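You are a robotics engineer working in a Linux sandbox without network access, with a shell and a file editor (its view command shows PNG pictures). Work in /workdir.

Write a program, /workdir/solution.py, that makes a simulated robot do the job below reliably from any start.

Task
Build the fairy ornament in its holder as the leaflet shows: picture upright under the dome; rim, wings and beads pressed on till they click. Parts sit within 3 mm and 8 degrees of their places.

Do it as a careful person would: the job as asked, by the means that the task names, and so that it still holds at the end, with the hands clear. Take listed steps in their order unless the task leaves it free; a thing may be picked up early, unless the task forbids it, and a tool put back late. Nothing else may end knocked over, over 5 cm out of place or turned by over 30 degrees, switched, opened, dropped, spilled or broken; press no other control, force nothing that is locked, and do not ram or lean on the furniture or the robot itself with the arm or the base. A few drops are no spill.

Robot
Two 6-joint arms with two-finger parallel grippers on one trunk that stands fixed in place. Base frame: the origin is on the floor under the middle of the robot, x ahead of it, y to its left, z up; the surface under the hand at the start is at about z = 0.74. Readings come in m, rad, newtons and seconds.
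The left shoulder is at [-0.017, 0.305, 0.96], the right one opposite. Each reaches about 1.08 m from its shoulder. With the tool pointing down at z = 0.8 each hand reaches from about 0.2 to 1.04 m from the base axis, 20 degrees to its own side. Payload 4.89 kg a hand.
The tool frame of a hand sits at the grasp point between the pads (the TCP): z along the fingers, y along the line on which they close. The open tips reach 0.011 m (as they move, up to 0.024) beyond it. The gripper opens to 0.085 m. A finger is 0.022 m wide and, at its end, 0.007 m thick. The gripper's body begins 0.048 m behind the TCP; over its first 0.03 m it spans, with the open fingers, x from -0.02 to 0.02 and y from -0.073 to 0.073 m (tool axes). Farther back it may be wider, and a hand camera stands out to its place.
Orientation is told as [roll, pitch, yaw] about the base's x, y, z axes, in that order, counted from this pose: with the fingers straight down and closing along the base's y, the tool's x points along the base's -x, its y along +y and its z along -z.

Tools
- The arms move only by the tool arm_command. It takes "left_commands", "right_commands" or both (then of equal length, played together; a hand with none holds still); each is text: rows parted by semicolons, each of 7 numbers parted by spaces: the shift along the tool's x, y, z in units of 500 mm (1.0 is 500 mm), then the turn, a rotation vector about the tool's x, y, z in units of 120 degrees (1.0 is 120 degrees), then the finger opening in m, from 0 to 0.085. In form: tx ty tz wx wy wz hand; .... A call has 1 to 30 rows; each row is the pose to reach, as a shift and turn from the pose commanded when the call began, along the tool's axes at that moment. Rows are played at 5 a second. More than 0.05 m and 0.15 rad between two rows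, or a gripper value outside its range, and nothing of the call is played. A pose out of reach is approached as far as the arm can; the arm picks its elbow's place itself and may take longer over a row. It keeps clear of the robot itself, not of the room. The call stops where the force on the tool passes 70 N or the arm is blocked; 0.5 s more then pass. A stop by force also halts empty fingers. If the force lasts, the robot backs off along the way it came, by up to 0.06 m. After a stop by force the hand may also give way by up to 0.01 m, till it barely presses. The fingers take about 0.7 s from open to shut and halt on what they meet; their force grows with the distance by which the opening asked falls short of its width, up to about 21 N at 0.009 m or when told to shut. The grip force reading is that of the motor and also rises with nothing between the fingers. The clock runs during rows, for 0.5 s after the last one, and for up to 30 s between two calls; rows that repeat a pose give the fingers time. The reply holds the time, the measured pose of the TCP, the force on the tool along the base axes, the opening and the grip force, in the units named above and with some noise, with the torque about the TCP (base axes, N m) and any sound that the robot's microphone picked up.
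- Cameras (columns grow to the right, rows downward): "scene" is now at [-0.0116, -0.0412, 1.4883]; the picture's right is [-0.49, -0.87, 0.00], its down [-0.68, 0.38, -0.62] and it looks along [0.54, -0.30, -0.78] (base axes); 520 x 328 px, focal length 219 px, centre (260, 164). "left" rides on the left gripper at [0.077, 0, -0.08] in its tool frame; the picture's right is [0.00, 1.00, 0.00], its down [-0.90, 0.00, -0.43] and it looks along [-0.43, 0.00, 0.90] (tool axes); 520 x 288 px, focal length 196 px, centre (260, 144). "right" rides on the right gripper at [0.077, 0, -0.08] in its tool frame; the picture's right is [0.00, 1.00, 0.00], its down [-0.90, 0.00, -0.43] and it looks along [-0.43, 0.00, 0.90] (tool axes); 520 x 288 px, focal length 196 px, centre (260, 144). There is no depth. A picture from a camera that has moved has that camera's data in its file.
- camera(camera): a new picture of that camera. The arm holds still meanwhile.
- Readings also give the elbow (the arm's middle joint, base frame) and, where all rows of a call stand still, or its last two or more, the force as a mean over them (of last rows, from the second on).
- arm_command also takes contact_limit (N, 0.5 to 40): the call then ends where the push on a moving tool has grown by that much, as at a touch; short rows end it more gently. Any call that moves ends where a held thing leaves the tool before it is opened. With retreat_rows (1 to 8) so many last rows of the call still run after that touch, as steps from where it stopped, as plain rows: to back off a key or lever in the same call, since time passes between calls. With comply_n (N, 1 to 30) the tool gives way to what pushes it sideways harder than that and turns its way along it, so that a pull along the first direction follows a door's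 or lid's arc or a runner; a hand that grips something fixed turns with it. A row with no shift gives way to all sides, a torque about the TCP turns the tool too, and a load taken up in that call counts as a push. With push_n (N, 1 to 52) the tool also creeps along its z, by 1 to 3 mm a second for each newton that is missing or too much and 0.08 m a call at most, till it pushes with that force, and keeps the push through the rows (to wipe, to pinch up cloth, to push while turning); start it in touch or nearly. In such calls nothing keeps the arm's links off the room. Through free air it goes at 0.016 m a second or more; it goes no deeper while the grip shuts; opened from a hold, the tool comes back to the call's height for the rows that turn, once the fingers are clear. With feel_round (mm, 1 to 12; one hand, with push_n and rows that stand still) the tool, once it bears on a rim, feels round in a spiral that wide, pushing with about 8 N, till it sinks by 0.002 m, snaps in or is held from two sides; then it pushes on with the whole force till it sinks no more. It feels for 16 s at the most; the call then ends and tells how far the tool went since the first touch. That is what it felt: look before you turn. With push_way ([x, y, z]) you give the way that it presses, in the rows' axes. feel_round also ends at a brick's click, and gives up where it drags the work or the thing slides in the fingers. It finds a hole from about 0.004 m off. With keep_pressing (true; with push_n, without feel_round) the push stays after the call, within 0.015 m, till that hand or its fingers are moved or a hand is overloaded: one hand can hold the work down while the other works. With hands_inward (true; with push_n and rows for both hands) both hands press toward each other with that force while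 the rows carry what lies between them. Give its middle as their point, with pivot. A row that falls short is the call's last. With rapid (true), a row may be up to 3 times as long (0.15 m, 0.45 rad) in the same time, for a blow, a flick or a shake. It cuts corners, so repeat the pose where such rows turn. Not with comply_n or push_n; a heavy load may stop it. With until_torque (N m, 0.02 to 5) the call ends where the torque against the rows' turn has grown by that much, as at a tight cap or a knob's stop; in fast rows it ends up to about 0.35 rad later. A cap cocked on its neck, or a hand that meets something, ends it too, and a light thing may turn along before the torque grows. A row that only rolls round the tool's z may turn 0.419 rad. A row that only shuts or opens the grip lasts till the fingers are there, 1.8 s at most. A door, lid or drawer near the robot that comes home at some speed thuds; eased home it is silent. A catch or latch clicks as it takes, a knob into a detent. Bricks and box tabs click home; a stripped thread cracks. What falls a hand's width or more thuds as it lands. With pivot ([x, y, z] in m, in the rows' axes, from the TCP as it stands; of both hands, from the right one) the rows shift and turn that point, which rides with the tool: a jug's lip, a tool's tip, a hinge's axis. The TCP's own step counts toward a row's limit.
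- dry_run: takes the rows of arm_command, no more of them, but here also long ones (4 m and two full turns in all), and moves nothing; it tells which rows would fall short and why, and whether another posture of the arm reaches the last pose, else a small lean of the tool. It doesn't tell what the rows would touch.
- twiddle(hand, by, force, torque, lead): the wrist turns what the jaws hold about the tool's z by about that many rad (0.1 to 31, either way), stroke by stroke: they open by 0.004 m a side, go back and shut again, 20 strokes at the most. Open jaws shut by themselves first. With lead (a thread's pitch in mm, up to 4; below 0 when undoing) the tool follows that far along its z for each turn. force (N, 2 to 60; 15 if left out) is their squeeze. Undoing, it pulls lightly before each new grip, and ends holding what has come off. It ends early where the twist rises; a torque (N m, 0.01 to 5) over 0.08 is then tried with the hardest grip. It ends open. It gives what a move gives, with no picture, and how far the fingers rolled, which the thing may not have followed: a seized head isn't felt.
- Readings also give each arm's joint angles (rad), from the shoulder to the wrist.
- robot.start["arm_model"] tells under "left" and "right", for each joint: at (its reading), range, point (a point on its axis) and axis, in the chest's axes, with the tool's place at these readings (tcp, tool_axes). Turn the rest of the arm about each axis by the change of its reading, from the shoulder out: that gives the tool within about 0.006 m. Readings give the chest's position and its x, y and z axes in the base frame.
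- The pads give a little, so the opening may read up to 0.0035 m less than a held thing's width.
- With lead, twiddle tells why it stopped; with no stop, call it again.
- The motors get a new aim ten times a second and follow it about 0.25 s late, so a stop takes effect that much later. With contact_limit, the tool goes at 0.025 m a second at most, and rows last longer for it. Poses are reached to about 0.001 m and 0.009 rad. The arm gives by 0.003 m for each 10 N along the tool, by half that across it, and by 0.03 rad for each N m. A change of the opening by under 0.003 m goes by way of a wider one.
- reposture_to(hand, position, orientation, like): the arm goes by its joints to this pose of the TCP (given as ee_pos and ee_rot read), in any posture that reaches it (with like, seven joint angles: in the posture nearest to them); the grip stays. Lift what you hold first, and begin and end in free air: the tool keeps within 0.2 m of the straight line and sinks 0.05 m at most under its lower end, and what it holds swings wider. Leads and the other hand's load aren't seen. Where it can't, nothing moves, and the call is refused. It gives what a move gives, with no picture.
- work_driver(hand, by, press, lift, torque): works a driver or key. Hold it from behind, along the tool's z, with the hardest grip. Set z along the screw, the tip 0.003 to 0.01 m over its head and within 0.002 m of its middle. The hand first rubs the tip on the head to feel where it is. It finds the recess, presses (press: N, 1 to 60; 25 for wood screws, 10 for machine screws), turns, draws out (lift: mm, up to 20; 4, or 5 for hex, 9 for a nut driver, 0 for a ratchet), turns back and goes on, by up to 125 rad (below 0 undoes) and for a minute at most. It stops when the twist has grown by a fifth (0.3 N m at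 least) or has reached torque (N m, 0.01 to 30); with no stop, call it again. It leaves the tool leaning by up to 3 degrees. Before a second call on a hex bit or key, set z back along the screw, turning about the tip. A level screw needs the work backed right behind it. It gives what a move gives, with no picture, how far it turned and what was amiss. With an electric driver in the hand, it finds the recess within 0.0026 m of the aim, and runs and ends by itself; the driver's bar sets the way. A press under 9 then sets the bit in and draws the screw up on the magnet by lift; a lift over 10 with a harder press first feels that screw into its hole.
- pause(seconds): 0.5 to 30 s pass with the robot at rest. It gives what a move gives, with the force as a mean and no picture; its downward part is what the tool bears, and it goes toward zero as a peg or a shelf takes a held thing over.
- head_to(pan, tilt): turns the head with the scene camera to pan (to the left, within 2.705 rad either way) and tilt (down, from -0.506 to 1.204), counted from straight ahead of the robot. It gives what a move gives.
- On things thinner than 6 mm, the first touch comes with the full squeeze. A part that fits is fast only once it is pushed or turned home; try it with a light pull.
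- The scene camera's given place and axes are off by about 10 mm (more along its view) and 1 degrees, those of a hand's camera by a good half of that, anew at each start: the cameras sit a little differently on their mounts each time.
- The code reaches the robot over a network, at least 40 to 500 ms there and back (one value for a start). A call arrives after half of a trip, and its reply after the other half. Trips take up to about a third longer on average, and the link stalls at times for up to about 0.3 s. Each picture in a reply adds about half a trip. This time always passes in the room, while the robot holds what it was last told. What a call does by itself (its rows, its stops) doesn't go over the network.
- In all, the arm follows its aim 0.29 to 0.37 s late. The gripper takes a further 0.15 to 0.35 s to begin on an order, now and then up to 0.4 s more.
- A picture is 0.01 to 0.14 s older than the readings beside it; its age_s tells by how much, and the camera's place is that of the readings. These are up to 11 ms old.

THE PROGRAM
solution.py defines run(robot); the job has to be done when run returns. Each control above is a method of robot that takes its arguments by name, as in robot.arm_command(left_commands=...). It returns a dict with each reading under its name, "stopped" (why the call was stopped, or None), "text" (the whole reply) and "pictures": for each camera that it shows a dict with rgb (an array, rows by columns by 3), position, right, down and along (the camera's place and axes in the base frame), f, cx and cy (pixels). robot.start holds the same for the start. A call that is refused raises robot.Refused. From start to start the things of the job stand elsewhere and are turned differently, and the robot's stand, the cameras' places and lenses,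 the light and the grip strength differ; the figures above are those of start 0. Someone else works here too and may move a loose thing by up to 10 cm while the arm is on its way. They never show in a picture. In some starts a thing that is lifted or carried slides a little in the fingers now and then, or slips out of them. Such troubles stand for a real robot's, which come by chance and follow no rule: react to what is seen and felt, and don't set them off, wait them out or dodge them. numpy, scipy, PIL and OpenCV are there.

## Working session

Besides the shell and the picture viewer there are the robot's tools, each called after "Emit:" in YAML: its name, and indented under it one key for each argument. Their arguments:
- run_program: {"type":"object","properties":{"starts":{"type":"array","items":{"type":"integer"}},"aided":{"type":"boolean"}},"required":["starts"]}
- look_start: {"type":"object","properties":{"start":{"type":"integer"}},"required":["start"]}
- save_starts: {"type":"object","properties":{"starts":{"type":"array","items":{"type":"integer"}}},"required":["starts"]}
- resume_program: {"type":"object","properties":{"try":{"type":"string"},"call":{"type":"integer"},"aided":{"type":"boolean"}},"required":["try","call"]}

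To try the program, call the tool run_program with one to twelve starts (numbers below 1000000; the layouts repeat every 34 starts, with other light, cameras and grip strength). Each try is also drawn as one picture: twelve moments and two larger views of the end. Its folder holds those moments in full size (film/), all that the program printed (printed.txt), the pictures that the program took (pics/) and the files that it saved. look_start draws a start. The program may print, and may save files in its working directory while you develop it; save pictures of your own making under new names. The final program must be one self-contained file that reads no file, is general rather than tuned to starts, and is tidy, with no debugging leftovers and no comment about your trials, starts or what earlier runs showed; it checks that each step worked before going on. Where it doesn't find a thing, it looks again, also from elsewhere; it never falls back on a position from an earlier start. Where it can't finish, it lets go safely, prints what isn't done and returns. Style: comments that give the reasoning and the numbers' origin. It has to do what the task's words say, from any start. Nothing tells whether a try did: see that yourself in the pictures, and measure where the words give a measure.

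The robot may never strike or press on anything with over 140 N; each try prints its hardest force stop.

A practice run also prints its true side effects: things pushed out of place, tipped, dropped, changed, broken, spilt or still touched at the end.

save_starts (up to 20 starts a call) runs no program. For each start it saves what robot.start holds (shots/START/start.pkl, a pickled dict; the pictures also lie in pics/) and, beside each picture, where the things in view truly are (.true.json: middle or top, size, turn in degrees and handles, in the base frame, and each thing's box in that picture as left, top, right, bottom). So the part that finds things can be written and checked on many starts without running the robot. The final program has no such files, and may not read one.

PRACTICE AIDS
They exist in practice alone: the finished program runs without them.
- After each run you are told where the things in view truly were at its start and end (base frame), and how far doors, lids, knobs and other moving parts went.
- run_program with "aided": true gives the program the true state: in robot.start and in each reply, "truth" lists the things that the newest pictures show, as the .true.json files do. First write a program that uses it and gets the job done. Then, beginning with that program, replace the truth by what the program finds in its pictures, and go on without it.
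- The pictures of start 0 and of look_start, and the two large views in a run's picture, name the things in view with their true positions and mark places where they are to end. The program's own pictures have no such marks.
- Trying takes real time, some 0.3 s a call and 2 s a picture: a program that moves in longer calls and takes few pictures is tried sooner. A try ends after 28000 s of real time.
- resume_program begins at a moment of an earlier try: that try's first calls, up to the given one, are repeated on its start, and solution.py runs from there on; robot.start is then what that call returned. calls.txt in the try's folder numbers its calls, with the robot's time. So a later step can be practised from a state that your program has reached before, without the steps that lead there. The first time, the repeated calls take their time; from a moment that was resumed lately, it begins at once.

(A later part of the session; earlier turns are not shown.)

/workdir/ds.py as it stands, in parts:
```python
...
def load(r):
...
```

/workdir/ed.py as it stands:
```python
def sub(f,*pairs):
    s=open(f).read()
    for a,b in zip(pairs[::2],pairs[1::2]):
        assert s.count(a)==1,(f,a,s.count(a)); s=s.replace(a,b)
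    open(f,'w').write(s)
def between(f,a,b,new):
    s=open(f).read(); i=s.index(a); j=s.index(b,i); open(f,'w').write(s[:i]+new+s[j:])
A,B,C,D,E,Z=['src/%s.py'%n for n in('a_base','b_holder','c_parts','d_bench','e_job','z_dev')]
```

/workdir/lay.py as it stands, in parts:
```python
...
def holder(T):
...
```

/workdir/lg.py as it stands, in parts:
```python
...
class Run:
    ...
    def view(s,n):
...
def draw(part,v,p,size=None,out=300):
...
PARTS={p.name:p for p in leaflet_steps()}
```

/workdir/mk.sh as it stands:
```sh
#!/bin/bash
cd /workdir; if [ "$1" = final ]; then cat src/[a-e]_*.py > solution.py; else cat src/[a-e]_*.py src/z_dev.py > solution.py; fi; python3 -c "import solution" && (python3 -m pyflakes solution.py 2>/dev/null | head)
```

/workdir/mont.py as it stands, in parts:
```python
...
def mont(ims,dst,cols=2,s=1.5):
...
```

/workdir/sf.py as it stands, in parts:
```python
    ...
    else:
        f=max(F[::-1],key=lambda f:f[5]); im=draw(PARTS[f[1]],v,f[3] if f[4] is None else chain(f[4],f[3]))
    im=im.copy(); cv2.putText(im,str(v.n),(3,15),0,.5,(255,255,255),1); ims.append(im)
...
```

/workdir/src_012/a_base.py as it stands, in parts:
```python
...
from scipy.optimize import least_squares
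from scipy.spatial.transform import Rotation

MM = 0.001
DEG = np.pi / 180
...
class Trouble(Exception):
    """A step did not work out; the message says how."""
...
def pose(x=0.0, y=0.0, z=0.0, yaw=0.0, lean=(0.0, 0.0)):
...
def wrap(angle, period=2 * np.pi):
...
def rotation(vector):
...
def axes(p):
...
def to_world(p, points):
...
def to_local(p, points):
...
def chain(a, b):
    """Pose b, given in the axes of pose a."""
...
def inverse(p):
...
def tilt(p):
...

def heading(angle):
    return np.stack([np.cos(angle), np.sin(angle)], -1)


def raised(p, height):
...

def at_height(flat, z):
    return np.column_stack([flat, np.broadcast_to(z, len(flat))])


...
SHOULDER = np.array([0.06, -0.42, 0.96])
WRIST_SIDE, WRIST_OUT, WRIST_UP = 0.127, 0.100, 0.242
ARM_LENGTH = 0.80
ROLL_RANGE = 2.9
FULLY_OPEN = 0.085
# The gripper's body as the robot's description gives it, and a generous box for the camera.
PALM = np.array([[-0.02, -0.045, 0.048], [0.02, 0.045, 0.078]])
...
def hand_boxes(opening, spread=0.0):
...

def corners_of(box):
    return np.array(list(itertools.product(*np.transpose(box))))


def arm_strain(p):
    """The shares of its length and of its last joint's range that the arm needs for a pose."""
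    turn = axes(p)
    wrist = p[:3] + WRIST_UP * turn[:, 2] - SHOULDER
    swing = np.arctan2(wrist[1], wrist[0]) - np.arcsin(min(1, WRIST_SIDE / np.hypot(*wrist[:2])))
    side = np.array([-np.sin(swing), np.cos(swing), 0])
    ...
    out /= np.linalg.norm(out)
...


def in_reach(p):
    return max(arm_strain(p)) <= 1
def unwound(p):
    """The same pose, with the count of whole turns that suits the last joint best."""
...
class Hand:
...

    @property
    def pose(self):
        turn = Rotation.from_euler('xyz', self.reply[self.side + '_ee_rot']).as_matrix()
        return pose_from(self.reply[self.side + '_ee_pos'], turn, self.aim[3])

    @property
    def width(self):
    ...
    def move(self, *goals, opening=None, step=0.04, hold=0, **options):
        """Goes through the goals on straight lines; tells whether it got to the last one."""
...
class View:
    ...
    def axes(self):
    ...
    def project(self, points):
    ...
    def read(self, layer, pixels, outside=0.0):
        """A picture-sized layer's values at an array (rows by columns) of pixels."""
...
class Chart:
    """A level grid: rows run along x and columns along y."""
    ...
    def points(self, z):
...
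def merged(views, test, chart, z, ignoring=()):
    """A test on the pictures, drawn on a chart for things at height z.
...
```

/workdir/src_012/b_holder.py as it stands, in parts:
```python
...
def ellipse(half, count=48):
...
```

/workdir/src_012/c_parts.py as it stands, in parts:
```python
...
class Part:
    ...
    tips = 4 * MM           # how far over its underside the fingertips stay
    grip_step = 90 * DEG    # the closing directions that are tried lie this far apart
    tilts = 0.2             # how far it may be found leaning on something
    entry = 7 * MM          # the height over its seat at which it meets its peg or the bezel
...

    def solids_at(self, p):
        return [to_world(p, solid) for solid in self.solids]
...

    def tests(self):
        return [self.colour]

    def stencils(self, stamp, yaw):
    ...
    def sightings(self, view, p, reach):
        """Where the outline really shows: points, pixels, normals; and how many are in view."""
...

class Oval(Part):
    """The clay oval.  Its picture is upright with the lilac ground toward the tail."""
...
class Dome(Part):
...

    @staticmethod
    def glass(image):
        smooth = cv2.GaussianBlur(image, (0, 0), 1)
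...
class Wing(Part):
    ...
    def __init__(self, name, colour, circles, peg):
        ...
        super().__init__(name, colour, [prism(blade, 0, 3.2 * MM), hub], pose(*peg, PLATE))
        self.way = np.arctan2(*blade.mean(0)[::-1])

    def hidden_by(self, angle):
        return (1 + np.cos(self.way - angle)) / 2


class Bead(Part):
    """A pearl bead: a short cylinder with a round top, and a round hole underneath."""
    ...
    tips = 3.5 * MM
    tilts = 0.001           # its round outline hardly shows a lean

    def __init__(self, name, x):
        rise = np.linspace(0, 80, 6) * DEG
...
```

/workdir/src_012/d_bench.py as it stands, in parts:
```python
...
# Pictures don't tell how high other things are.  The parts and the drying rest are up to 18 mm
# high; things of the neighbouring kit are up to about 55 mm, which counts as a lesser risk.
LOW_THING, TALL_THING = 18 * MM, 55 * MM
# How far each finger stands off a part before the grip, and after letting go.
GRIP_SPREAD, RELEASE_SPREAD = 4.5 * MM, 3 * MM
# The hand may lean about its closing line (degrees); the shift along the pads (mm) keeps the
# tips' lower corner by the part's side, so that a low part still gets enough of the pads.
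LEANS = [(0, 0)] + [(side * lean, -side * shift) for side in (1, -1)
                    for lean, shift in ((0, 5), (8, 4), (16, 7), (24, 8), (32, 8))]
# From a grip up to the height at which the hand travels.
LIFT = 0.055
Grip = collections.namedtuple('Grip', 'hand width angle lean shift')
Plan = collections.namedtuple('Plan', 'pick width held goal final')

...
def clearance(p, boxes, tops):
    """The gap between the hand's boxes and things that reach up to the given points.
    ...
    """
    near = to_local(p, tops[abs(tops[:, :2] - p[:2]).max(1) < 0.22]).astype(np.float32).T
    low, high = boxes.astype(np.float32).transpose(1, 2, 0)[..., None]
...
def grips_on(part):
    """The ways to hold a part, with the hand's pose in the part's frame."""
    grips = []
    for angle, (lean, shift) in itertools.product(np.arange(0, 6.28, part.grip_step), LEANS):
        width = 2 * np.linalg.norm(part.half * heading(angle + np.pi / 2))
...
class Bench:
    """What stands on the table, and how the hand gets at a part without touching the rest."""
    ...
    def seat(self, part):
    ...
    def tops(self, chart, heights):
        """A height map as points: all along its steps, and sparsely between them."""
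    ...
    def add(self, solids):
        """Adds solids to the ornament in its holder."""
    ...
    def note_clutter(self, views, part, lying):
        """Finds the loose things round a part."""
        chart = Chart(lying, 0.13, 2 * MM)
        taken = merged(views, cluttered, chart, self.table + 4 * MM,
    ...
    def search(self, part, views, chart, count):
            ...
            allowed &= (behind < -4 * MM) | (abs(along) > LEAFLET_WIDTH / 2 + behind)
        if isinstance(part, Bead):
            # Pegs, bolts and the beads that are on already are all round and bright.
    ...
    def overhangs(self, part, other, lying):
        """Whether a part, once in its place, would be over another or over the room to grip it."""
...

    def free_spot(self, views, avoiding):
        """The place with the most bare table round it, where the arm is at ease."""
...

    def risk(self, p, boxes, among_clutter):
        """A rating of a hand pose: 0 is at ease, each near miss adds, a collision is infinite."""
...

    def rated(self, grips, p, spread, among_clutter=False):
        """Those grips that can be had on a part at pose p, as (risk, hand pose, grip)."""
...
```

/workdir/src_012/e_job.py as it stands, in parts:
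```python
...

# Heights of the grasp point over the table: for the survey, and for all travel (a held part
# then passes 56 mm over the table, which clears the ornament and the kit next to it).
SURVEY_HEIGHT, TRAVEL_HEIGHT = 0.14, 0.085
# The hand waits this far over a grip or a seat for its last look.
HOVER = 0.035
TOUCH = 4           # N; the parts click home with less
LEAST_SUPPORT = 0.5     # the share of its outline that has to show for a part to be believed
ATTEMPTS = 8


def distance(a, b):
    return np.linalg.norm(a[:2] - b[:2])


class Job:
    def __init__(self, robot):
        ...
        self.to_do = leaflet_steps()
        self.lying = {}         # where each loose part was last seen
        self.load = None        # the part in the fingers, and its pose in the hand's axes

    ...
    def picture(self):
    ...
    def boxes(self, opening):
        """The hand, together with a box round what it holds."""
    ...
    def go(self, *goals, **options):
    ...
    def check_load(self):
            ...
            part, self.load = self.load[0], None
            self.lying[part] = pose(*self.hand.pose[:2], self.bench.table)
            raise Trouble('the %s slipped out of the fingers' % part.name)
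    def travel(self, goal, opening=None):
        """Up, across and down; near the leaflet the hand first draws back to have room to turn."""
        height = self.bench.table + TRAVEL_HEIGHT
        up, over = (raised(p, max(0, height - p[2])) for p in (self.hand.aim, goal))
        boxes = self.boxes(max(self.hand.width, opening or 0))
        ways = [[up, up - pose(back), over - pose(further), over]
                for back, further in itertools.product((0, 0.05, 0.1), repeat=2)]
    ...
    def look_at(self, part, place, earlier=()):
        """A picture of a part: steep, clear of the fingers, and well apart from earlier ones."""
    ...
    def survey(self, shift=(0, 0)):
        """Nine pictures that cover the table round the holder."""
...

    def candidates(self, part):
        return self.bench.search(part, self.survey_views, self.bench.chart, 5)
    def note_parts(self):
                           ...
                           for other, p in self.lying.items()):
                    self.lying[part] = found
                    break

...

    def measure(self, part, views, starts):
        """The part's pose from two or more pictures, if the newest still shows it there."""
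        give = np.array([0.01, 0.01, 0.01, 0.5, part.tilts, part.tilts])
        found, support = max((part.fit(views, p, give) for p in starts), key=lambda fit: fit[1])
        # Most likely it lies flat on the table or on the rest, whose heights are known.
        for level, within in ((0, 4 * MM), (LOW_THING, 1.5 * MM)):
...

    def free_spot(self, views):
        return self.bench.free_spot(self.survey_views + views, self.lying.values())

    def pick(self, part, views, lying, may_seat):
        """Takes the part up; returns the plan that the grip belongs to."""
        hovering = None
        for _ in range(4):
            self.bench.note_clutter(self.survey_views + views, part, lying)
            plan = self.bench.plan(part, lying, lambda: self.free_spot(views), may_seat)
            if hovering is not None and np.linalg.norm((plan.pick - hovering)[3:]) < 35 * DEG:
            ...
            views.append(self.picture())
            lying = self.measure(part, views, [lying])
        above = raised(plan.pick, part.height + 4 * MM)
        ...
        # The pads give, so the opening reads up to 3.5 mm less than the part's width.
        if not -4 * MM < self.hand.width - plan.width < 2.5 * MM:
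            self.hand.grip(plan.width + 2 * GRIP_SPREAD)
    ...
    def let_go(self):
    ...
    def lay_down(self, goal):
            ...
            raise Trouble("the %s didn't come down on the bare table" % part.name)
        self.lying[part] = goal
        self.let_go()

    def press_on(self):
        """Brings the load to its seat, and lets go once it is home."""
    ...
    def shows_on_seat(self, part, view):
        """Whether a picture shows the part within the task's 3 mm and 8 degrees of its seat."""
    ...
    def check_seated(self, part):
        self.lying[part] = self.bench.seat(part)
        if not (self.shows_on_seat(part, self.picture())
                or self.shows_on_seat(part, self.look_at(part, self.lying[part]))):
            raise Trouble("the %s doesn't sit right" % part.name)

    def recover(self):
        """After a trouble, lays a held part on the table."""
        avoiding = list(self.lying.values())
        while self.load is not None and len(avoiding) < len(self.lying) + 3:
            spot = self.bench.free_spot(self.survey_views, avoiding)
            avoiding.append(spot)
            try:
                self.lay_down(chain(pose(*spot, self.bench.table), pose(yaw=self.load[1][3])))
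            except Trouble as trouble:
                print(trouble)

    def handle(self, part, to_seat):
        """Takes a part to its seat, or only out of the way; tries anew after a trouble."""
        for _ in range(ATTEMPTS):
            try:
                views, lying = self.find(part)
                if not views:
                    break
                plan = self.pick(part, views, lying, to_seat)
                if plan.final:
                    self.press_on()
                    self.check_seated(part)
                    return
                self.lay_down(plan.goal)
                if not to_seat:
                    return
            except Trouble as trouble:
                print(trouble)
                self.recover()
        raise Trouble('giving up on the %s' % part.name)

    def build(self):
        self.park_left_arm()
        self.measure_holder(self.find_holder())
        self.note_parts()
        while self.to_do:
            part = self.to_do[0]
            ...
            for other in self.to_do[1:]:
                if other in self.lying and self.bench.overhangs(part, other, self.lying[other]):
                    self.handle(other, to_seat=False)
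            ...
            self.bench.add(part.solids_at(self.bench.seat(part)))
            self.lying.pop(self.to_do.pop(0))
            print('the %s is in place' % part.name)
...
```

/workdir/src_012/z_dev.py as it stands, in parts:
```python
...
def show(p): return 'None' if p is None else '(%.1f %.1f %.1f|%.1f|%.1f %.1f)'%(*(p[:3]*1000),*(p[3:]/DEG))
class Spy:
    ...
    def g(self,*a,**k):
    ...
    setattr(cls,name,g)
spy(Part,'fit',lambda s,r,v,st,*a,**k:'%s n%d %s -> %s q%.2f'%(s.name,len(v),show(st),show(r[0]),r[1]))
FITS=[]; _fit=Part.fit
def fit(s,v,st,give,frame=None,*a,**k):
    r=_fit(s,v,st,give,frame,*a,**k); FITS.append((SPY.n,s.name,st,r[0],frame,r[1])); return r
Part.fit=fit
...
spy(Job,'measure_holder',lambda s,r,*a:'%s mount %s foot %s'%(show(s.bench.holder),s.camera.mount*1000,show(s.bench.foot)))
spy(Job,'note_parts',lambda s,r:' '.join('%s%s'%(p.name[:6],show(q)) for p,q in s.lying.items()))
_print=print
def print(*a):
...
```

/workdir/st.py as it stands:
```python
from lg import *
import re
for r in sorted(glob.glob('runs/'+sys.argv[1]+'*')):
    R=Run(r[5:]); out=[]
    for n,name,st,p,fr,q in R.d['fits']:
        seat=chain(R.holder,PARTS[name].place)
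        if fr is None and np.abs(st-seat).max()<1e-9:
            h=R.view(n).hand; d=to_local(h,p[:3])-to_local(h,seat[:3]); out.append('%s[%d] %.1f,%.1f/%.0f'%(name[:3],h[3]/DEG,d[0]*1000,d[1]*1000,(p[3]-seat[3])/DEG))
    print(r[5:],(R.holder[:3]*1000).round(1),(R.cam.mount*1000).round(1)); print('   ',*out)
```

View /workdir/v/a.png

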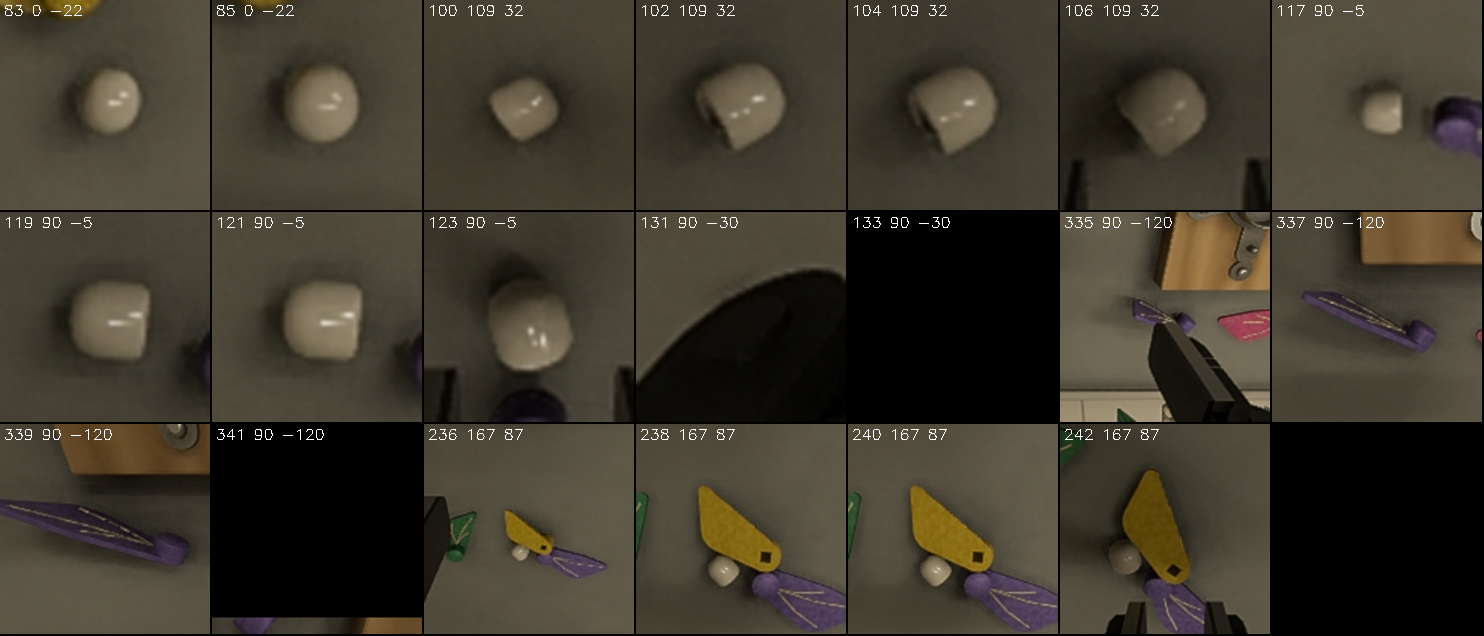

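```bash
cd /workdir && cat > p1.py <<'E'
from ed import *
sub(A,'from scipy.spatial.transform import Rotation','from scipy.spatial import ConvexHull, distance_matrix\nfrom scipy.spatial.transform import Rotation')
sub(A,'''def heading(angle):''','''def distance(a, b):
    return np.linalg.norm(a[:2] - b[:2])


def heading(angle):''')
sub(E,'''def distance(a, b):
    return np.linalg.norm(a[:2] - b[:2])


''','')
sub(A,'''def at_height(''','''def eased(p, most):
    """The same pose, leaning by no more than so much."""
    return pose(*p[:4], p[4:] * most / max(tilt(p), most))


def at_height(''')
sub(A,'ROLL_RANGE = 2.9\n','ROLL_RANGE = 2.9\nWRIST_RADIUS = 0.065    # of a ball that holds one of the wrist\'s joints\n')
between(A,'def arm_strain','def in_reach','''def wrist_for(p):
    """The middles of the wrist's three joints for a pose of the hand, and the last one's angle."""
    turn = axes(p)
    wrist = p[:3] + WRIST_UP * turn[:, 2]
    x, y, _ = wrist - SHOULDER
    swing = np.arctan2(y, x) - np.arcsin(min(1, WRIST_SIDE / np.hypot(x, y)))
    side = np.array([-np.sin(swing), np.cos(swing), 0])
    out = np.cross(side, turn[:, 2])
    out /= np.linalg.norm(out)
    joints = np.cumsum([wrist, -WRIST_OUT * out, -WRIST_SIDE * side], axis=0)
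    roll = np.arctan2(out @ turn[:, 1], out @ turn[:, 0])
    return joints, swing - p[3] + wrap(roll - swing + p[3])


def arm_strain(p):
    """The shares of its length and of its last joint's range that the arm needs for a pose."""
    joints, roll = wrist_for(p)
    return np.linalg.norm(joints[-1] - SHOULDER) / ARM_LENGTH, abs(roll) / ROLL_RANGE


''')
sub(A,'''def corners_of(box):''','''def lowest_point(p, boxes):
    turn = axes(p)[2]
    return p[2] + np.minimum(boxes[:, 0] * turn, boxes[:, 1] * turn).sum(1).min()


def corners_of(box):''')

sub(C,'''    grip_step = 90 * DEG    # the closing directions that are tried lie this far apart
''','''    grip_step = 30 * DEG    # the closing directions that are tried lie this far apart
    # The hand may lean about its closing line (degrees); the shift along the pads (mm) keeps the
    # tips' lower corner by the part's side, so that a low part still gets enough of the pads.
    leans = ((0, 0), (0, 5), (8, 4), (16, 7), (24, 8), (32, 8))
    righting = 0.0          # the turn that it needs to come upright
    like_steel = False
''','''    def tests(self):
        return [self.colour]
''','''    def toppled(self):
        """The other ways in which it may lie after a fall; the wide, flat parts land as they were."""
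        return []

    def tests(self):
        return [self.colour]
''')
sub(C,'''class Oval(Part):''','''class Toppled(Part):
    """A part that has come to lie on another side, in a level frame of its own.

    The fingers close along that frame's y, at its origin.  Turned about y by the righting angle,
    which takes the frame's x downward, the part drops onto its underside when it is let go.
    """
    grip_step = np.pi
    tips = 1 * MM

    def __init__(self, part, down, ahead, grip_at, half, righting, leans=((0, 0), (20, 7), (40, 8))):
        """down, ahead and grip_at are in the frame of the upright part."""
        across = np.cross(ahead, down) / np.linalg.norm(np.cross(ahead, down))
        turn = np.array([np.cross(down, across), across, -down])
        solids = [(solid - grip_at) @ turn.T for solid in part.solids]
        floor = np.array([0, 0, np.vstack(solids)[:, 2].min()])
        super().__init__(part.name, part.colour, [solid - floor for solid in solids], part.place)
        self.half, self.righting, self.leans = np.array([half, half]), righting, leans
        self.face = self.height / 2
        self.levels = (self.face,)
        for trait in ('evidence', 'lowest', 'least_score', 'tilts', 'like_steel'):
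            setattr(self, trait, getattr(part, trait))

    def search(self, *where):
        """The stencil of a nearly round part doesn't tell which way it points."""
        turns = np.arange(0, 360, 60 if self.radius < 0.02 else 360) * DEG
        return [p + pose(yaw=turn) for p in super().search(*where) for turn in turns]


class Oval(Part):''')
sub(C,'''        self.way = np.arctan2(*blade.mean(0)[::-1])

    def hidden_by(self, angle):
        return (1 + np.cos(self.way - angle)) / 2
''','''        # The blade is narrowest across this direction, and widest at its largest circle.
        self.way = min(np.arange(0, 180) * side * DEG,
                       key=lambda way: np.ptp(blade @ heading(way + np.pi / 2)))
        self.belly = np.array(max(circles, key=lambda circle: circle[2])) * (1, side, 1) * MM

    def hidden_by(self, angle):
        return (1 + np.cos(self.way - angle)) / 2

    def toppled(self):
        """Upside down, held across the blade's belly; or on an edge, held by the hub."""
        along, across, up = rotation([0, 0, self.way]).T
        faces = ConvexHull(np.vstack(self.solids)).equations

        def face_toward(way):
            """It rests on that face of its hull which is nearest its centre of mass."""
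            near = faces[faces[:, :3] @ way > 0.9]
            return near[np.argmax(near @ (*(0.6 * self.belly[:2]), 3 * MM, 1)), :3]

        spread = self.solids[0] @ across
        belly = along * (self.belly @ along) + across * (spread.max() + spread.min()) / 2
        # On edge, the pads (22 mm wide) keep as far from the blade as the tips do when upright.
        return [Toppled(self, face_toward(up), along, belly, np.ptp(spread) / 2, 115 * DEG)] + [
            Toppled(self, face_toward(side * across), -up, (self.tips + 11 * MM) * up, self.half[0],
                    55 * DEG, leans=((0, 0),)) for side in (1, -1)]
''')
sub(C,'''    tilts = 0.001           # its round outline hardly shows a lean
''','''    tilts = 0.001           # its round outline hardly shows a lean
    like_steel = True
''','''    @staticmethod
    def pearl(image):''','''    def toppled(self):
        """On its side, or rolled further onto its round top."""
        forms = []
        for angle in np.array([90, 112, 135]) * DEG:
            ahead, _, up = rotation([0, -angle, 0])
            forms.append(Toppled(self, -up, ahead, (0, 0, 7.5 * MM) - 2.5 * MM * ahead, self.half[0],
                                 min(angle, 115 * DEG)))
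        return forms

    @staticmethod
    def pearl(image):''')

between(D,'# The hand may lean about','# From a grip up','')
sub(D,'''things of the neighbouring kit are up to about 55 mm, which counts as a lesser risk.
LOW_THING, TALL_THING = 18 * MM, 55 * MM''','''things of the neighbouring kit are up to 62 mm, which counts as a lesser risk.
LOW_THING, TALL_THING = 18 * MM, 62 * MM''',
"Plan = collections","Hold = collections.namedtuple('Hold', 'risk hand grip part')\nPlan = collections",
"    near = to_local(p, tops[abs(tops[:, :2] - p[:2]).max(1) < 0.22]).astype(np.float32).T",
"    near = tops[abs(tops[:, :2] - p[:2]).max(1) < 0.2 + 0.1 * tilt(p)]\n    near = to_local(p, near).astype(np.float32).T",
"    for angle, (lean, shift) in itertools.product(np.arange(0, 6.28, part.grip_step), LEANS):",
"    leans = {(side * lean, -side * shift) for lean, shift in part.leans for side in (1, -1)}\n    for angle, (lean, shift) in itertools.product(np.arange(0, 6.28, part.grip_step), sorted(leans)):",
'''        """Finds the loose things round a part."""
        chart = Chart(lying, 0.13, 2 * MM)''','''        """Finds the loose things round a part; all over the bench, if the hand is to lie low."""
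        chart = self.chart if part.righting else Chart(lying, 0.13, 2 * MM)''',
"        if isinstance(part, Bead):","        if part.like_steel:")
between(D,'    def free_spot','    def risk','''    def free_spots(self, views, avoiding):
        """A few places with much bare table round them and the arm at ease, the best first."""
        places = self.chart.points(0)[..., :2]

        def away_from(place):
            return np.linalg.norm(places - place[:2], axis=-1)

        free = merged(views, bare, self.chart, self.table) > 0.6
        for place in avoiding:
            free &= away_from(place) > 0.02
        room = cv2.distanceTransform(np.uint8(free), cv2.DIST_L2, 5) * self.chart.cell
        handy = ((abs(away_from(SHOULDER) - 0.66) < 0.14) & (abs(away_from(self.holder) - 0.27) < 0.1)
                 & (places[..., 0] < self.holder[0] + 0.08))
        score = np.where(handy, np.minimum(room, 0.1) - 0.05 * away_from(self.holder), -1)
        spots = []
        while not spots or (len(spots) < 4 and score.max() > 0.04):
            spots.append(self.chart.place(np.unravel_index(score.argmax(), score.shape)))
            score[away_from(spots[-1]) < 0.08] = -1
        return spots

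    def gaps(self, p, boxes):
        """The hand's gaps to the ornament and to the leaflet; none where it can't get at all."""
        joints = wrist_for(p)[0]
        if min(lowest_point(p, boxes), joints[:, 2].min() - WRIST_RADIUS) < self.table or not in_reach(p):
            return -1.0, -1.0
        wrist = distance_matrix(joints, self.leaflet).min(initial=1.0) - WRIST_RADIUS
        return clearance(p, boxes, self.ornament), min(clearance(p, boxes, self.leaflet), wrist)

''')
s=open(D).read(); s=s[:s.index('    def rated')]+'''    def holds(self, grips, p, spread, among_clutter=True):
        """Those grips that can be had on a part at pose p, each with its risk."""
        found = []
        for grip in grips:
            hand = unwound(chain(p, grip.hand))
            risk = self.risk(hand, hand_boxes(grip.width, spread), among_clutter)
            if risk < np.inf:
                found.append(Hold(risk + abs(grip.lean) / 12 + abs(grip.shift) / 8, hand, grip, p))
        return found

    def tippings(self, part, grips, spots):
        """The ways to let go of a toppled part, turned so that it comes upright."""
        found = []
        for grip, spot, yaw in itertools.product(grips, spots, np.arange(0, 6.28, 20 * DEG)):
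            # It comes down till it touches the table, or the hand nearly does.
            goal = chain(pose(*spot, self.table, yaw), pose(lean=(0, part.righting)))
            under_part = np.vstack(part.solids_at(goal))[:, 2].min()
            under_hand = lowest_point(chain(goal, grip.hand), hand_boxes(grip.width)) - 2 * MM
            fall = max(0, under_part - under_hand)
            holds = self.holds([grip], raised(goal, self.table - under_part + fall), RELEASE_SPREAD)
            found += [hold._replace(risk=hold.risk + fall / (4 * MM)) for hold in holds]
        return found

    def plan(self, part, lying, spots, may_finish):
        """The safest way to take a part to its seat, or else to a free spot for a new grip.

        For a toppled part, tipping it upright takes the place of seating it.  spots is a
        function, since free spots are seldom needed.
        """
        def alike(a, b):
            return a.shift == b.shift and abs(wrap(a.angle - b.angle, part.period)) < DEG

        def direct(picks):
            return [(pick.risk + end.risk + 1.5 * part.hidden_by(end.grip.angle)
                     + (abs(pick.hand[3]) + abs(pick.hand[3] - end.hand[3])) / 12,
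                     Plan(pick.hand, pick.grip.width, inverse(end.grip.hand), end.part, not part.righting))
                    for pick in picks for end in ends if alike(pick.grip, end.grip)]

        def best(options):
            return min(options, key=lambda option: option[0], default=(np.inf, None))

        grips = grips_on(part)
        if part.righting:
            # The more the hand leans against the turn at first, the less it has to at the end.
            most = min(g.hand[5] for g in grips)
            fit = [g for g in grips if g.hand[5] < most + DEG]
            ends = self.tippings(part, fit, spots())
        else:
            # Parts are pressed on with the hand upright, and oval ones held across their waist.
            fit = [g for g in grips if g.lean == 0 and g.width < 2 * part.half.min() + MM]
            ends = self.holds(fit, self.seat(part), RELEASE_SPREAD, among_clutter=False)
        if not ends:
            raise Trouble('the hand has no room to put the %s down' % part.name)
        risk, straight = best(direct(self.holds(fit, lying, GRIP_SPREAD)) if may_finish else [])
        # Laying it aside is worth the second grip only where that spares a likely touch.
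        worth = risk - best(ends).risk - 4 - abs(fit[0].lean) / 10
        if worth < 0:
            return straight
        # Gripped slantwise, an oval may turn in the fingers.
        picks = [hold._replace(risk=hold.risk + np.sin(2 * hold.grip.angle) ** 2 * np.ptp(part.half) / (3 * MM))
                 for hold in self.holds(grips, lying, GRIP_SPREAD)]
        if not picks:
            raise Trouble('the hand has no room at the %s' % part.name)
        pick = best(picks)
        if worth < pick.risk:
            return straight
        for spot in spots():
            plans = []
            for turn in np.arange(0, 6.28, 30 * DEG):
                aside = pose(*spot, self.table, lying[3] + turn)
                onward = best(direct(self.holds([g for g in fit if g.shift == 0 or g.lean], aside, GRIP_SPREAD)))
                plans += [(put.risk + onward[0] + abs(pick.hand[3] - put.hand[3]) / 6,
                           Plan(pick.hand, pick.grip.width, inverse(pick.grip.hand), aside, False))
                          for put in self.holds([pick.grip], aside, GRIP_SPREAD)]
            if plans:
                return best(plans)[1]
        raise Trouble('there is no place to lay the %s down for a new grip' % part.name)
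'''
open(D,'w').write(s)
E
python3 p1.py && cat > t22.py <<'E'
from lg import *
for nm in('pink wing','green wing','top bead'):
    for f in PARTS[nm].toppled():
        P=np.vstack(f.solids); print(nm,P.min(0)*1000,P.max(0)*1000,f.half*1000,f.righting/DEG,[ (g.angle,g.lean,g.shift,round(g.hand[5]/DEG)) for g in grips_on(f) if g.hand[5]<-.5])
E
python3 t22.py
```

```text
pink wing [-47.78 -15.86   0.  ] [28.75 16.27 14.78] [15.99 15.99] 115.0 [(np.float64(0.0), -40, 8, -40), (np.float64(3.141592653589793), 40, -8, -40)]
pink wing [ 3.7 -7.9  0. ] [15.7  62.26 38.23] [7.9 7.9] 55.0 []
pink wing [  3.7  -68.26   0.  ] [15.7  7.9 32. ] [7.9 7.9] 55.0 []
green wing [-36.5  -11.86   0.  ] [22.08 13.79 15.82] [12.1 12.1] 115.0 [(np.float64(0.0), -40, 8, -40), (np.float64(3.141592653589793), 40, -8, -40)]
green wing [ 3.7  -7.88  0.  ] [15.7  46.17 28.64] [7.9 7.9] 55.0 []
green wing [  3.7  -49.58   0.  ] [15.7   7.9  24.19] [7.9 7.9] 55.0 []
top bead [-4.89 -7.7   0.  ] [10.   7.7 15.4] [7.7 7.7] 90.0 [(np.float64(0.0), -40, 8, -40), (np.float64(3.141592653589793), 40, -8, -40)]
top bead [-5.01 -7.7   0.  ] [12.34  7.7  17.59] [7.7 7.7] 112.0 [(np.float64(0.0), -40, 8, -40), (np.float64(3.141592653589793), 40, -8, -40)]
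top bead [-5.08 -7.7   0.  ] [13.25  7.7  18.33] [7.7 7.7] 115.0 [(np.float64(0.0), -40, 8, -40), (np.float64(3.141592653589793), 40, -8, -40)]
```

```bash
cd /workdir && cat > p2.py <<'E'
from ed import *
sub(E,'''# Heights of the grasp point over the table: for the survey, and for all travel (a held part
# then passes 56 mm over the table, which clears the ornament and the kit next to it).
SURVEY_HEIGHT, TRAVEL_HEIGHT = 0.14, 0.085
''','''# Heights of the grasp point over the table, for the survey and for travel.  A held part then
# passes 56 mm over the table, which clears the ornament (39 mm) and is no great fall.  The next
# kit begins 0.33 m from the holder; within a wing's length of that, the hand goes 20 mm higher.
SURVEY_HEIGHT, TRAVEL_HEIGHT = 0.14, 0.085
OWN_GROUND, EXTRA_HEIGHT = 0.27, 0.02
TRAVEL_LEAN = 35 * DEG
''','ATTEMPTS = 8','ATTEMPTS = 12',
'''        self.lying = {}         # where each loose part was last seen
''','''        self.lying = {}         # where each loose part was last seen, by its name
        self.upset = False      # whether anything went wrong that may have toppled a part
''',
"self.lying[part] = pose(*self.hand.pose[:2], self.bench.table)","self.lying[part.name] = pose(*self.hand.pose[:2], self.bench.table)",
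'''        height = self.bench.table + TRAVEL_HEIGHT
        up, over''','''        height = self.bench.table + TRAVEL_HEIGHT
        if max(abs(p[1] - self.bench.holder[1]) for p in (self.hand.aim, goal)) > OWN_GROUND:
            height += EXTRA_HEIGHT
        up, over''',
"ways = [[up, up - pose(back), over - pose(further), over]","ways = [[up, eased(up, TRAVEL_LEAN) - pose(back), eased(over, TRAVEL_LEAN) - pose(further), over]")
between(E,'    def candidates','    def measure(','''    def forms(self, part):
        return [part] + (part.toppled() if self.upset else [])

    def note_parts(self):
        for part in self.to_do:
            # The beads are all alike, so each gets one that isn't spoken for.
            taken = [self.lying[other.name] for other in self.to_do
                     if type(other) is type(part) and other.name in self.lying]
            for found in self.bench.search(part, self.survey_views, self.bench.chart, 5):
                if all(distance(found, p) > 0.015 for p in taken):
                    self.lying[part.name] = found
                    break

    # ---- finding a part

    def guesses(self, part):
        """Where to look for a part: where it was last seen, then what new surveys suggest."""
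        if part.name in self.lying:
            yield self.lying[part.name]
        for shift in ((0, 0), (-0.07, -0.1), (-0.03, 0.1)):
            self.survey(shift)
            tried = []
            for form in self.forms(part):
                for guess in self.bench.search(form, self.survey_views, self.bench.chart, 4):
                    if len(tried) < 8 and all(distance(guess, p) > 0.04 for p in tried):
                        tried.append(guess)
                        yield guess

    def sight(self, part, view, guess):
        """What a picture shows of a part round a guess, as forms and poses, the likeliest first."""
        found = []
        for form in self.forms(part):
            give = np.array([0.01, 0.01, 0.004, 0.5, form.tilts, form.tilts])
            # Someone may have moved it by 10 cm.
            for rough in self.bench.search(form, [view], Chart(guess, 0.13, 1.5 * MM), 3)[:12]:
                p, support = form.fit([view], rough, give)
                if support > LEAST_SUPPORT:
                    found.append((2 * distance(p, guess) - support + 0.05 * (form is not part), form, p))
        return [(form, p) for _, form, p in sorted(found, key=lambda f: f[0])]

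    def find(self, part):
        """The form in which a part lies, close pictures of it and its pose; None if it is nowhere."""
        for guess in self.guesses(part):
            for _ in range(3):
                views = [self.look_at(part, guess)]
                found = self.sight(part, views[0], guess)
                if not found:
                    break
                near = [(form, p) for form, p in found if distance(p, found[0][1]) < 0.045]
                form, p = near[0]
                if distance(p, guess) > 0.03:
                    guess = p
                    continue
                self.lying[part.name] = p
                if isinstance(part, Dome) or any(other is not part for other, _ in near):
                    # One picture can't tell a lean or a height from a turn, in a ring or a bead.
                    views.append(self.look_at(part, p, views))
                    form, p = max(near, key=lambda f: f[0].fit(views, f[1], f[0].give)[1])
                    p = self.measure(form, views, p)
                return form, views, p
        return None

''')
sub(E,'''    def measure(self, part, views, starts):''','''    def measure(self, part, views, start):''',
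'''        give = np.array([0.01, 0.01, 0.01, 0.5, part.tilts, part.tilts])
        found, support = max((part.fit(views, p, give) for p in starts), key=lambda fit: fit[1])
''','''        found, _ = part.fit(views, start, part.give)
''','''        self.lying[part] = found
        return found''','''        self.lying[part.name] = found
        return found''',
'''    def free_spot(self, views):
        return self.bench.free_spot(self.survey_views + views, self.lying.values())

    def pick(self, part, views, lying, may_seat):
        """Takes the part up; returns the plan that the grip belongs to."""
''','''    def free_spots(self, views=()):
        return self.bench.free_spots([*self.survey_views, *views], self.lying.values())

    def pick(self, part, views, lying, may_finish):
        """Takes the part up; returns the plan that the grip belongs to."""
''','lambda: self.free_spot(views), may_seat)','lambda: self.free_spots(views), may_finish)',
'self.measure(part, views, [lying])','self.measure(part, views, lying)',
"if not -4 * MM < self.hand.width - plan.width < 2.5 * MM:","if not 2 * part.half.min() - 4 * MM < self.hand.width < plan.width + 2.5 * MM:",
'''        self.lying[part] = goal
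''','''        self.lying[part.name] = pose(*goal[:2], self.bench.table, goal[3])
''','''        self.lying[part] = self.bench.seat(part)
        if not (self.shows_on_seat(part, self.picture())
                or self.shows_on_seat(part, self.look_at(part, self.lying[part]))):''',
'''        seat = self.lying[part.name] = self.bench.seat(part)
        if not (self.shows_on_seat(part, self.picture())
                or self.shows_on_seat(part, self.look_at(part, seat))):''',
'''                if other in self.lying and self.bench.overhangs(part, other, self.lying[other]):''',
'''                if other.name in self.lying and self.bench.overhangs(part, other, self.lying[other.name]):''',
'self.lying.pop(self.to_do.pop(0))','self.lying.pop(self.to_do.pop(0).name)')
between(E,'    def recover','    def build','''    def recover(self):
        """After a trouble, lays a held part on the table, or at least on what is under it."""
        for spot in self.free_spots() if self.load else ():
            try:
                self.lay_down(pose(*spot, self.bench.table, self.load[1][3]))
            except Trouble as trouble:
                print(trouble)
            if self.load is None:
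                return
        if self.load:
            self.hand.move(raised(self.hand.aim, -TRAVEL_HEIGHT), step=2 * MM, contact_limit=TOUCH)
            self.lying[self.load[0].name] = pose(*self.hand.aim[:2], self.bench.table)
            self.let_go()

    def handle(self, part, to_seat):
        """Takes a part to its seat, or only out of the way; tries anew after a trouble."""
        for _ in range(ATTEMPTS):
            try:
                found = self.find(part)
                if found is None:
                    break
                plan = self.pick(*found, to_seat)
                if plan.final:
                    self.press_on()
                    self.check_seated(part)
                    return
                self.lay_down(plan.goal)
                if not to_seat:
                    return
            except Trouble as trouble:
                print(trouble)
                self.upset = True
                self.recover()
        raise Trouble('giving up on the %s' % part.name)

''')
sub(C,'''    def solids_at(self, p):''','''    @property
    def give(self):
        """How far each number of its pose may be off after a rough search."""
        return np.array([0.01, 0.01, 0.01, 0.5, self.tilts, self.tilts])

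    def solids_at(self, p):''')
sub(E,'''            give = np.array([0.01, 0.01, 0.004, 0.5, form.tilts, form.tilts])
''','''''','p, support = form.fit([view], rough, give)','p, support = form.fit([view], rough, form.give * (1, 1, 0.4, 1, 1, 1))')
sub(Z,"p.name[:6],show(q)","p[:6],show(q)","'%s n%d %s -> %s q%.2f'%(s.name,","'%s n%d %s -> %s q%.2f'%(s.name+(' T%.0f'%(s.righting/DEG) if s.righting else ''),",
"FITS.append((SPY.n,s.name,st,r[0],frame,r[1]))","FITS.append((SPY.n,s.name,st,r[0],frame,r[1],s.solids if s.righting else None))")
sub('st.py','for n,name,st,p,fr,q in','for n,name,st,p,fr,q,*_ in')
sub('sf.py',"im=draw(PARTS[f[1]],","im=draw(form_of(f),")
open('lg.py','a').write('''def form_of(f):
    p=PARTS[f[1]]
    if len(f)<7 or f[6] is None: return p
    return min(p.toppled(),key=lambda t:np.abs(t.solids[0]-f[6][0]).max())
''')
E
python3 p2.py && ./mk.sh && cat > t23.py <<'E'
from lg import *
import re
# every look_at picture of beads and wings: supports of all forms near each true thing
class J(Job):
    def __init__(s,R): s.bench=Bench(R.holder); s.upset=True
for r in sys.argv[1:]:
    R=Run(r); j=J(R); seen=set()
    for f in R.d['fits']:
        n=f[0]
        if n in seen or f[4] is not None or not('bead' in f[1] or 'wing' in f[1]): continue
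        seen.add(n); v=R.view(n)
        if v.opening<.08: continue
        part=PARTS[f[1]]; T=[t for t in v.truth if t['name']==('pearl bead' if 'bead' in f[1] else f[1])]
        if not T: continue
        t=min(T,key=lambda t:distance(np.array(t['centre']),v.eye)); c=np.array(t['centre'])
        if distance(c,v.eye)>.09: continue
        t0=time.time(); out=[]
        for form in j.forms(part):
            F=[form.fit([v],p,form.give*(1,1,.4,1,1,1)) for p in j.bench.search(form,[v],Chart(c,.05,1.5*MM),2)[:12]]
            F=[x for x in F if distance(x[0],c)<(.008 if 'bead' in f[1] else .045)]
            out.append('%.2f'%max(x[1] for x in F) if F else ' -  ')
        print(r[4:],n,f[1][-9:],'tilt',t['tilt'],*out,'%.1fs'%(time.time()-t0),'<<' if t['tilt']>20 else '')
E
python3 t23.py 013_start9 013_start41
```

```text
start9 37 tail bead tilt 0 1.00 0.76 0.68 0.70 2.9s 
start9 53 tail bead tilt 0 1.00 0.76 0.70 0.69 1.5s 
start9 57 tail bead tilt 0 0.91 0.73 0.62 0.68 1.5s 
start9 59 tail bead tilt 0 1.00 0.77 0.73 0.74 1.5s 
start9 71 top bead tilt 0 1.00 0.77 0.71 0.72 1.3s 
start9 87 top bead tilt 0 1.00 0.86 0.72 0.78 1.4s 
start9 104 top bead tilt 109 0.84 0.76 0.88 0.80 1.5s <<
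start9 121 top bead tilt 90 0.88 0.96 0.87 0.80 1.5s <<
start9 131 reen wing tilt 0 1.00 0.46 0.53 0.47 0.9s 
start9 151 reen wing tilt 167 0.52 1.00 0.42 0.46 1.0s <<
start9 189 reen wing tilt 0 0.98 0.62 0.50 0.36 1.0s 
start9 206 reen wing tilt 0 0.98 0.56 0.59 0.56 0.9s 
start9 223 llow wing tilt 0 1.00 0.52 0.48 0.56 0.8s 
start9 240 llow wing tilt 167 0.55 0.99 0.66 0.46 0.7s <<
start9 250 rple wing tilt 0 0.99 0.64  -   0.47 0.8s 
start9 288 rple wing tilt 0 0.99 0.64  -   0.66 0.8s 
start9 305 rple wing tilt 0 1.00 0.58 0.38 0.47 0.8s 
start9 322 rple wing tilt 0 1.00 0.62 0.41 0.46 1.0s 
start9 339 pink wing tilt 0 1.00 0.59 0.49  -   0.8s 
start9 357 pink wing tilt 0 0.99 0.56 0.52  -   0.7s 
start9 374 pink wing tilt 0 1.00 0.58 0.54 0.42 0.9s 
start9 391 pink wing tilt 0 0.99 0.60 0.52 0.40 0.9s 
start41 37 tail bead tilt 0 1.00 0.78 0.67 0.74 1.8s 
start41 53 tail bead tilt 0 1.00 0.78 0.71 0.62 1.6s 
start41 70 tail bead tilt 0 1.00 0.84 0.72 0.69 1.7s 
start41 99 tail bead tilt 90 0.77 0.92 0.95 0.77 1.6s <<
start41 111 top bead tilt 0 0.96 0.76 0.74 0.63 1.4s 
start41 128 top bead tilt 0 1.00 0.81 0.70 0.60 1.4s 
start41 144 top bead tilt 0 1.00 0.74 0.77 0.71 1.6s 
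start41 153 reen wing tilt 0 0.96 0.60 0.50 0.46 1.0s 
start41 170 reen wing tilt 0 0.98 0.42 0.48 0.46 1.1s 
start41 172 reen wing tilt 0 1.00 0.57 0.52 0.47 1.1s 
start41 209 reen wing tilt 0 0.95 0.37 0.53 0.46 1.1s 
start41 226 reen wing tilt 0 0.93 0.61 0.57 0.44 1.1s 
start41 246 llow wing tilt 0 0.94 0.52 0.54 0.44 1.1s 
start41 263 llow wing tilt 167 0.54 1.00 0.48 0.46 1.0s <<
start41 274 rple wing tilt 0 0.99 0.61  -   0.55 0.9s 
start41 291 rple wing tilt 10 1.00 0.49 0.40 0.43 1.0s 
start41 309 rple wing tilt 167 0.50 1.00 0.50 0.36 0.9s <<
start41 322 pink wing tilt 0 0.97 0.51 0.52  -   0.7s 
```

```bash
cd /workdir && cat > t24.py <<'E'
from lg import *
class J(Job):
    def __init__(s,R): s.bench=Bench(R.holder); s.upset=True
ims=[]
for r,ns,nm in (('013_start9',(104,106,121,123),'top bead'),('013_start41',(99,101),'top bead'),('013_start9',(335,337,339),'purple wing')):
    R=Run(r); j=J(R)
    for n in ns:
        v=R.view(n); T=[t for t in v.truth if t['name'][-4:]==nm[-4:] and 45<t['tilt']<150]; t=min(T,key=lambda t:distance(np.array(t['centre']),v.eye)); c=np.array(t['centre']); best=[]
        for form in j.forms(PARTS[nm]):
            F=[form.fit([v],p,form.give*(1,1,.4,1,1,1)) for p in j.bench.search(form,[v],Chart(c,.06,1.5*MM),2)[:12]]
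            F=[x for x in F if distance(x[0],c)<(.008 if 'bead' in nm else .045)]
            best.append((max(F,key=lambda x:x[1]) if F else (None,0))+(form,))
        print(n,t['tilt'],c*1000,[round(b[1],2) for b in best])
        p,q,form=max(best[1:],key=lambda b:b[1])
        if p is not None: ims.append(draw(form,v,p,out=250)); print('   ',p[:3]*1000,p[3:]/DEG)
mont(ims,'v/a.png',5,1)
E
python3 t24.py
```

```text
104 109 [ 513. -759.  747.] [np.float64(0.84), np.float64(0.76), np.float64(0.88), np.float64(0.8)]
    [ 511.99 -755.81  736.57] [295.91   0.     0.  ]
106 109 [ 513. -759.  747.] [np.float64(0.79), np.float64(0.81), np.float64(0.98), np.float64(0.77)]
    [ 513.39 -756.28  736.99] [295.02   0.     0.  ]
121 90 [ 656. -644.  747.] [np.float64(0.88), np.float64(0.96), np.float64(0.87), np.float64(0.8)]
    [ 656.3  -646.68  737.21] [83.81 -0.   -0.  ]
123 90 [ 656. -644.  747.] [np.float64(1.0), np.float64(0.97), np.float64(0.85), np.float64(0.78)]
    [ 657.67 -637.86  738.76] [255.92  -0.    -0.  ]
99 90 [687. -81. 747.] [np.float64(0.77), np.float64(0.92), np.float64(0.95), np.float64(0.77)]
    [687.18 -78.09 735.35] [290.57   0.     0.  ]
101 90 [687. -81. 747.] [np.float64(0.73), np.float64(0.95), np.float64(0.86), np.float64(0.94)]
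    [687.98 -78.06 737.4 ] [292.36   0.     0.  ]
335 90 [ 718. -418.  760.] [0, 0, 0, np.float64(0.25)]
    [ 733.98 -433.67  740.8 ] [161.58  -7.34 -14.17]
337 90 [ 718. -418.  760.] [0, 0, np.float64(0.6), np.float64(0.58)]
    [ 700.54 -445.46  738.94] [335.62 -11.27  -7.21]
339 90 [ 718. -418.  760.] [np.float64(0.41), np.float64(0.51), np.float64(0.5), np.float64(0.75)]
    [ 722.76 -391.42  738.19] [337.82  13.24  -4.59]
```

View /workdir/v/a.png

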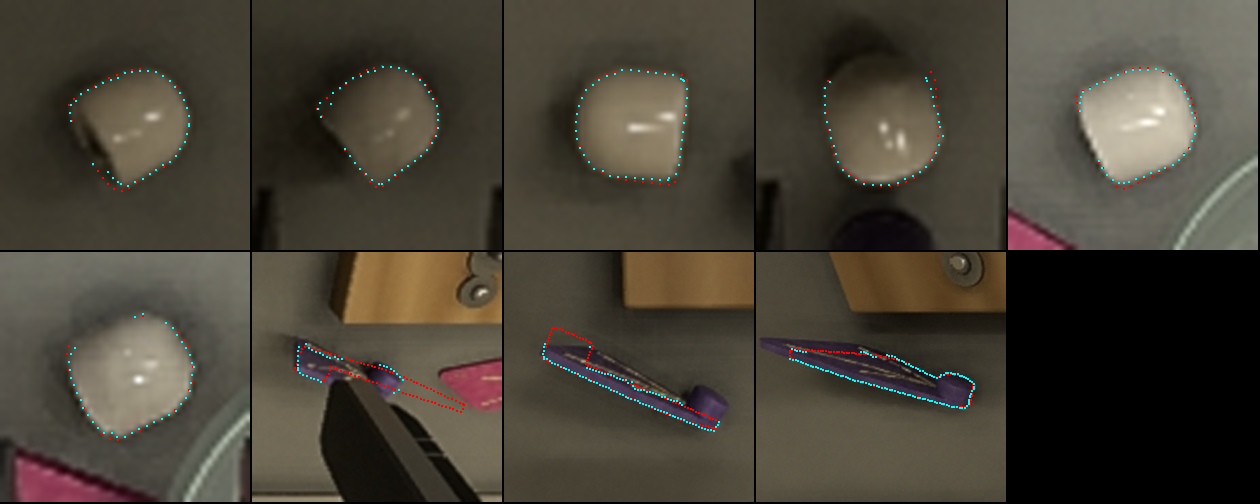

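```bash
cd /workdir && cat > t25.py <<'E'
from lg import *
A=Run('013_start9'); B=Run('013_start41')
def make(r,z0,h,f):
    b=Bead('b',0); rise=np.linspace(0,80,6)*DEG; half=np.array([r,r])*MM
    b.solids=b.traced=[np.vstack([at_height(ellipse(half-f*MM,24),0),at_height(ellipse(half,24),f*MM)]+[at_height(ellipse(half*np.cos(a),24),(z0+(h-z0)*np.sin(a))*MM) for a in rise])]
    return b
cases=[(A,(102,104,106),2,(512,-755.8,296)),(A,(119,121,123),1,(656.3,-646.7,84)),(B,(99,101),1,(687.2,-78.1,291)),(A,(85,87,89),0,None),(B,(37,39),0,None),(A,(37,39),0,None)]
C=[]
for R,ns,k,p in cases:
    V=[R.view(n) for n in ns if n in R.pics]
    if p is None: p=[f[3] for f in R.d['fits'] if f[0]==V[-1].n][-1]
    else: p=pose(p[0]*MM,p[1]*MM,R.holder[2]-.018,p[2]*DEG)
    C.append((V,k,p))
for par in [(7.7,7.5,15,.01),(7.7,7,14.5,1),(7.7,7.5,14.5,1),(7.7,8,14.5,1),(7.7,8.5,14.5,1),(7.5,8,14.5,1),(7.5,7.5,14.3,1),(7.6,8,14.3,.6),(7.6,8,14.3,1.5),(7.6,7.5,14,1)]:
    b=make(*par); F=[b]+b.toppled(); out=[]
    for V,k,p in C:
        q,s=F[k].fit(V,p,np.array([.003,.003,1e-5,.3,1e-4,1e-4]))
        m=np.concatenate([((v.project(to_world(q,a))-f)*n).sum(1) for v in V for a,f,n,_ in [F[k].sightings(v,q,2)]])
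        z=F[k].fit(V,p,F[k].give)[0][2]-p[2]
        out.append('%.2f %+.2f/%.2f z%+.1f'%(s,m.mean(),np.abs(m).mean(),z*1000))
    print(par,*out,sep=' | ')
E
python3 t25.py
```

```text
(7.7, 7.5, 15, 0.01) | 0.85 +0.39/0.42 z-0.1 | 0.84 +0.34/0.40 z-1.4 | 0.85 +0.32/0.37 z-0.3 | 0.86 +0.04/0.31 z+1.6 | 1.00 -0.04/0.23 z+1.6 | 0.98 -0.06/0.25 z+1.9
(7.7, 7, 14.5, 1) | 0.88 +0.20/0.45 z+1.6 | 0.88 +0.09/0.33 z-0.5 | 0.93 +0.05/0.29 z+0.4 | 0.86 -0.01/0.34 z+2.1 | 0.96 -0.10/0.29 z+2.1 | 0.89 -0.12/0.30 z+2.2
(7.7, 7.5, 14.5, 1) | 0.87 +0.21/0.41 z+1.1 | 0.88 +0.11/0.32 z-0.5 | 0.89 +0.09/0.28 z+0.3 | 0.84 -0.00/0.33 z+1.9 | 0.98 -0.06/0.25 z+1.9 | 0.91 -0.09/0.27 z+2.2
(7.7, 8, 14.5, 1) | 0.87 +0.25/0.41 z+0.8 | 0.88 +0.15/0.33 z-0.6 | 0.91 +0.11/0.26 z+0.2 | 0.84 +0.05/0.35 z+1.8 | 0.98 -0.04/0.23 z+1.7 | 0.96 -0.05/0.26 z+1.8
(7.7, 8.5, 14.5, 1) | 0.85 +0.26/0.45 z+0.6 | 0.86 +0.20/0.33 z-0.5 | 0.87 +0.17/0.28 z+0.1 | 0.92 +0.15/0.36 z+1.5 | 1.00 +0.01/0.22 z+1.5 | 0.96 +0.02/0.24 z+1.5
(7.5, 8, 14.5, 1) | 0.89 +0.16/0.40 z+1.3 | 0.93 +0.01/0.28 z-0.1 | 0.98 -0.04/0.27 z+1.2 | 0.86 -0.04/0.27 z+1.8 | 1.00 -0.10/0.24 z+2.0 | 0.98 -0.07/0.28 z+2.0
(7.5, 7.5, 14.3, 1) | 0.87 +0.10/0.43 z+1.8 | 0.91 -0.07/0.33 z+0.3 | 0.98 -0.15/0.31 z+1.4 | 0.85 -0.07/0.28 z+2.1 | 0.96 -0.14/0.28 z+2.3 | 0.91 -0.14/0.34 z+2.4
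(7.6, 8, 14.3, 0.6) | 0.89 +0.20/0.39 z+1.0 | 0.91 +0.09/0.32 z-0.6 | 0.94 +0.04/0.27 z+0.6 | 0.85 -0.01/0.32 z+1.8 | 0.98 -0.08/0.24 z+1.9 | 0.96 -0.11/0.26 z+2.0
(7.6, 8, 14.3, 1.5) | 0.88 +0.14/0.44 z+1.7 | 0.88 -0.03/0.36 z+0.4 | 0.95 -0.09/0.30 z+1.2 | 0.84 -0.01/0.32 z+1.8 | 0.98 -0.08/0.24 z+1.9 | 0.96 -0.11/0.27 z+2.0
(7.6, 7.5, 14, 1) | 0.83 +0.20/0.53 z+1.9 | 0.85 -0.06/0.39 z+0.1 | 0.92 -0.11/0.37 z+1.2 | 0.85 -0.05/0.32 z+2.4 | 0.94 -0.13/0.29 z+2.3 | 0.85 -0.15/0.31 z+2.3
```

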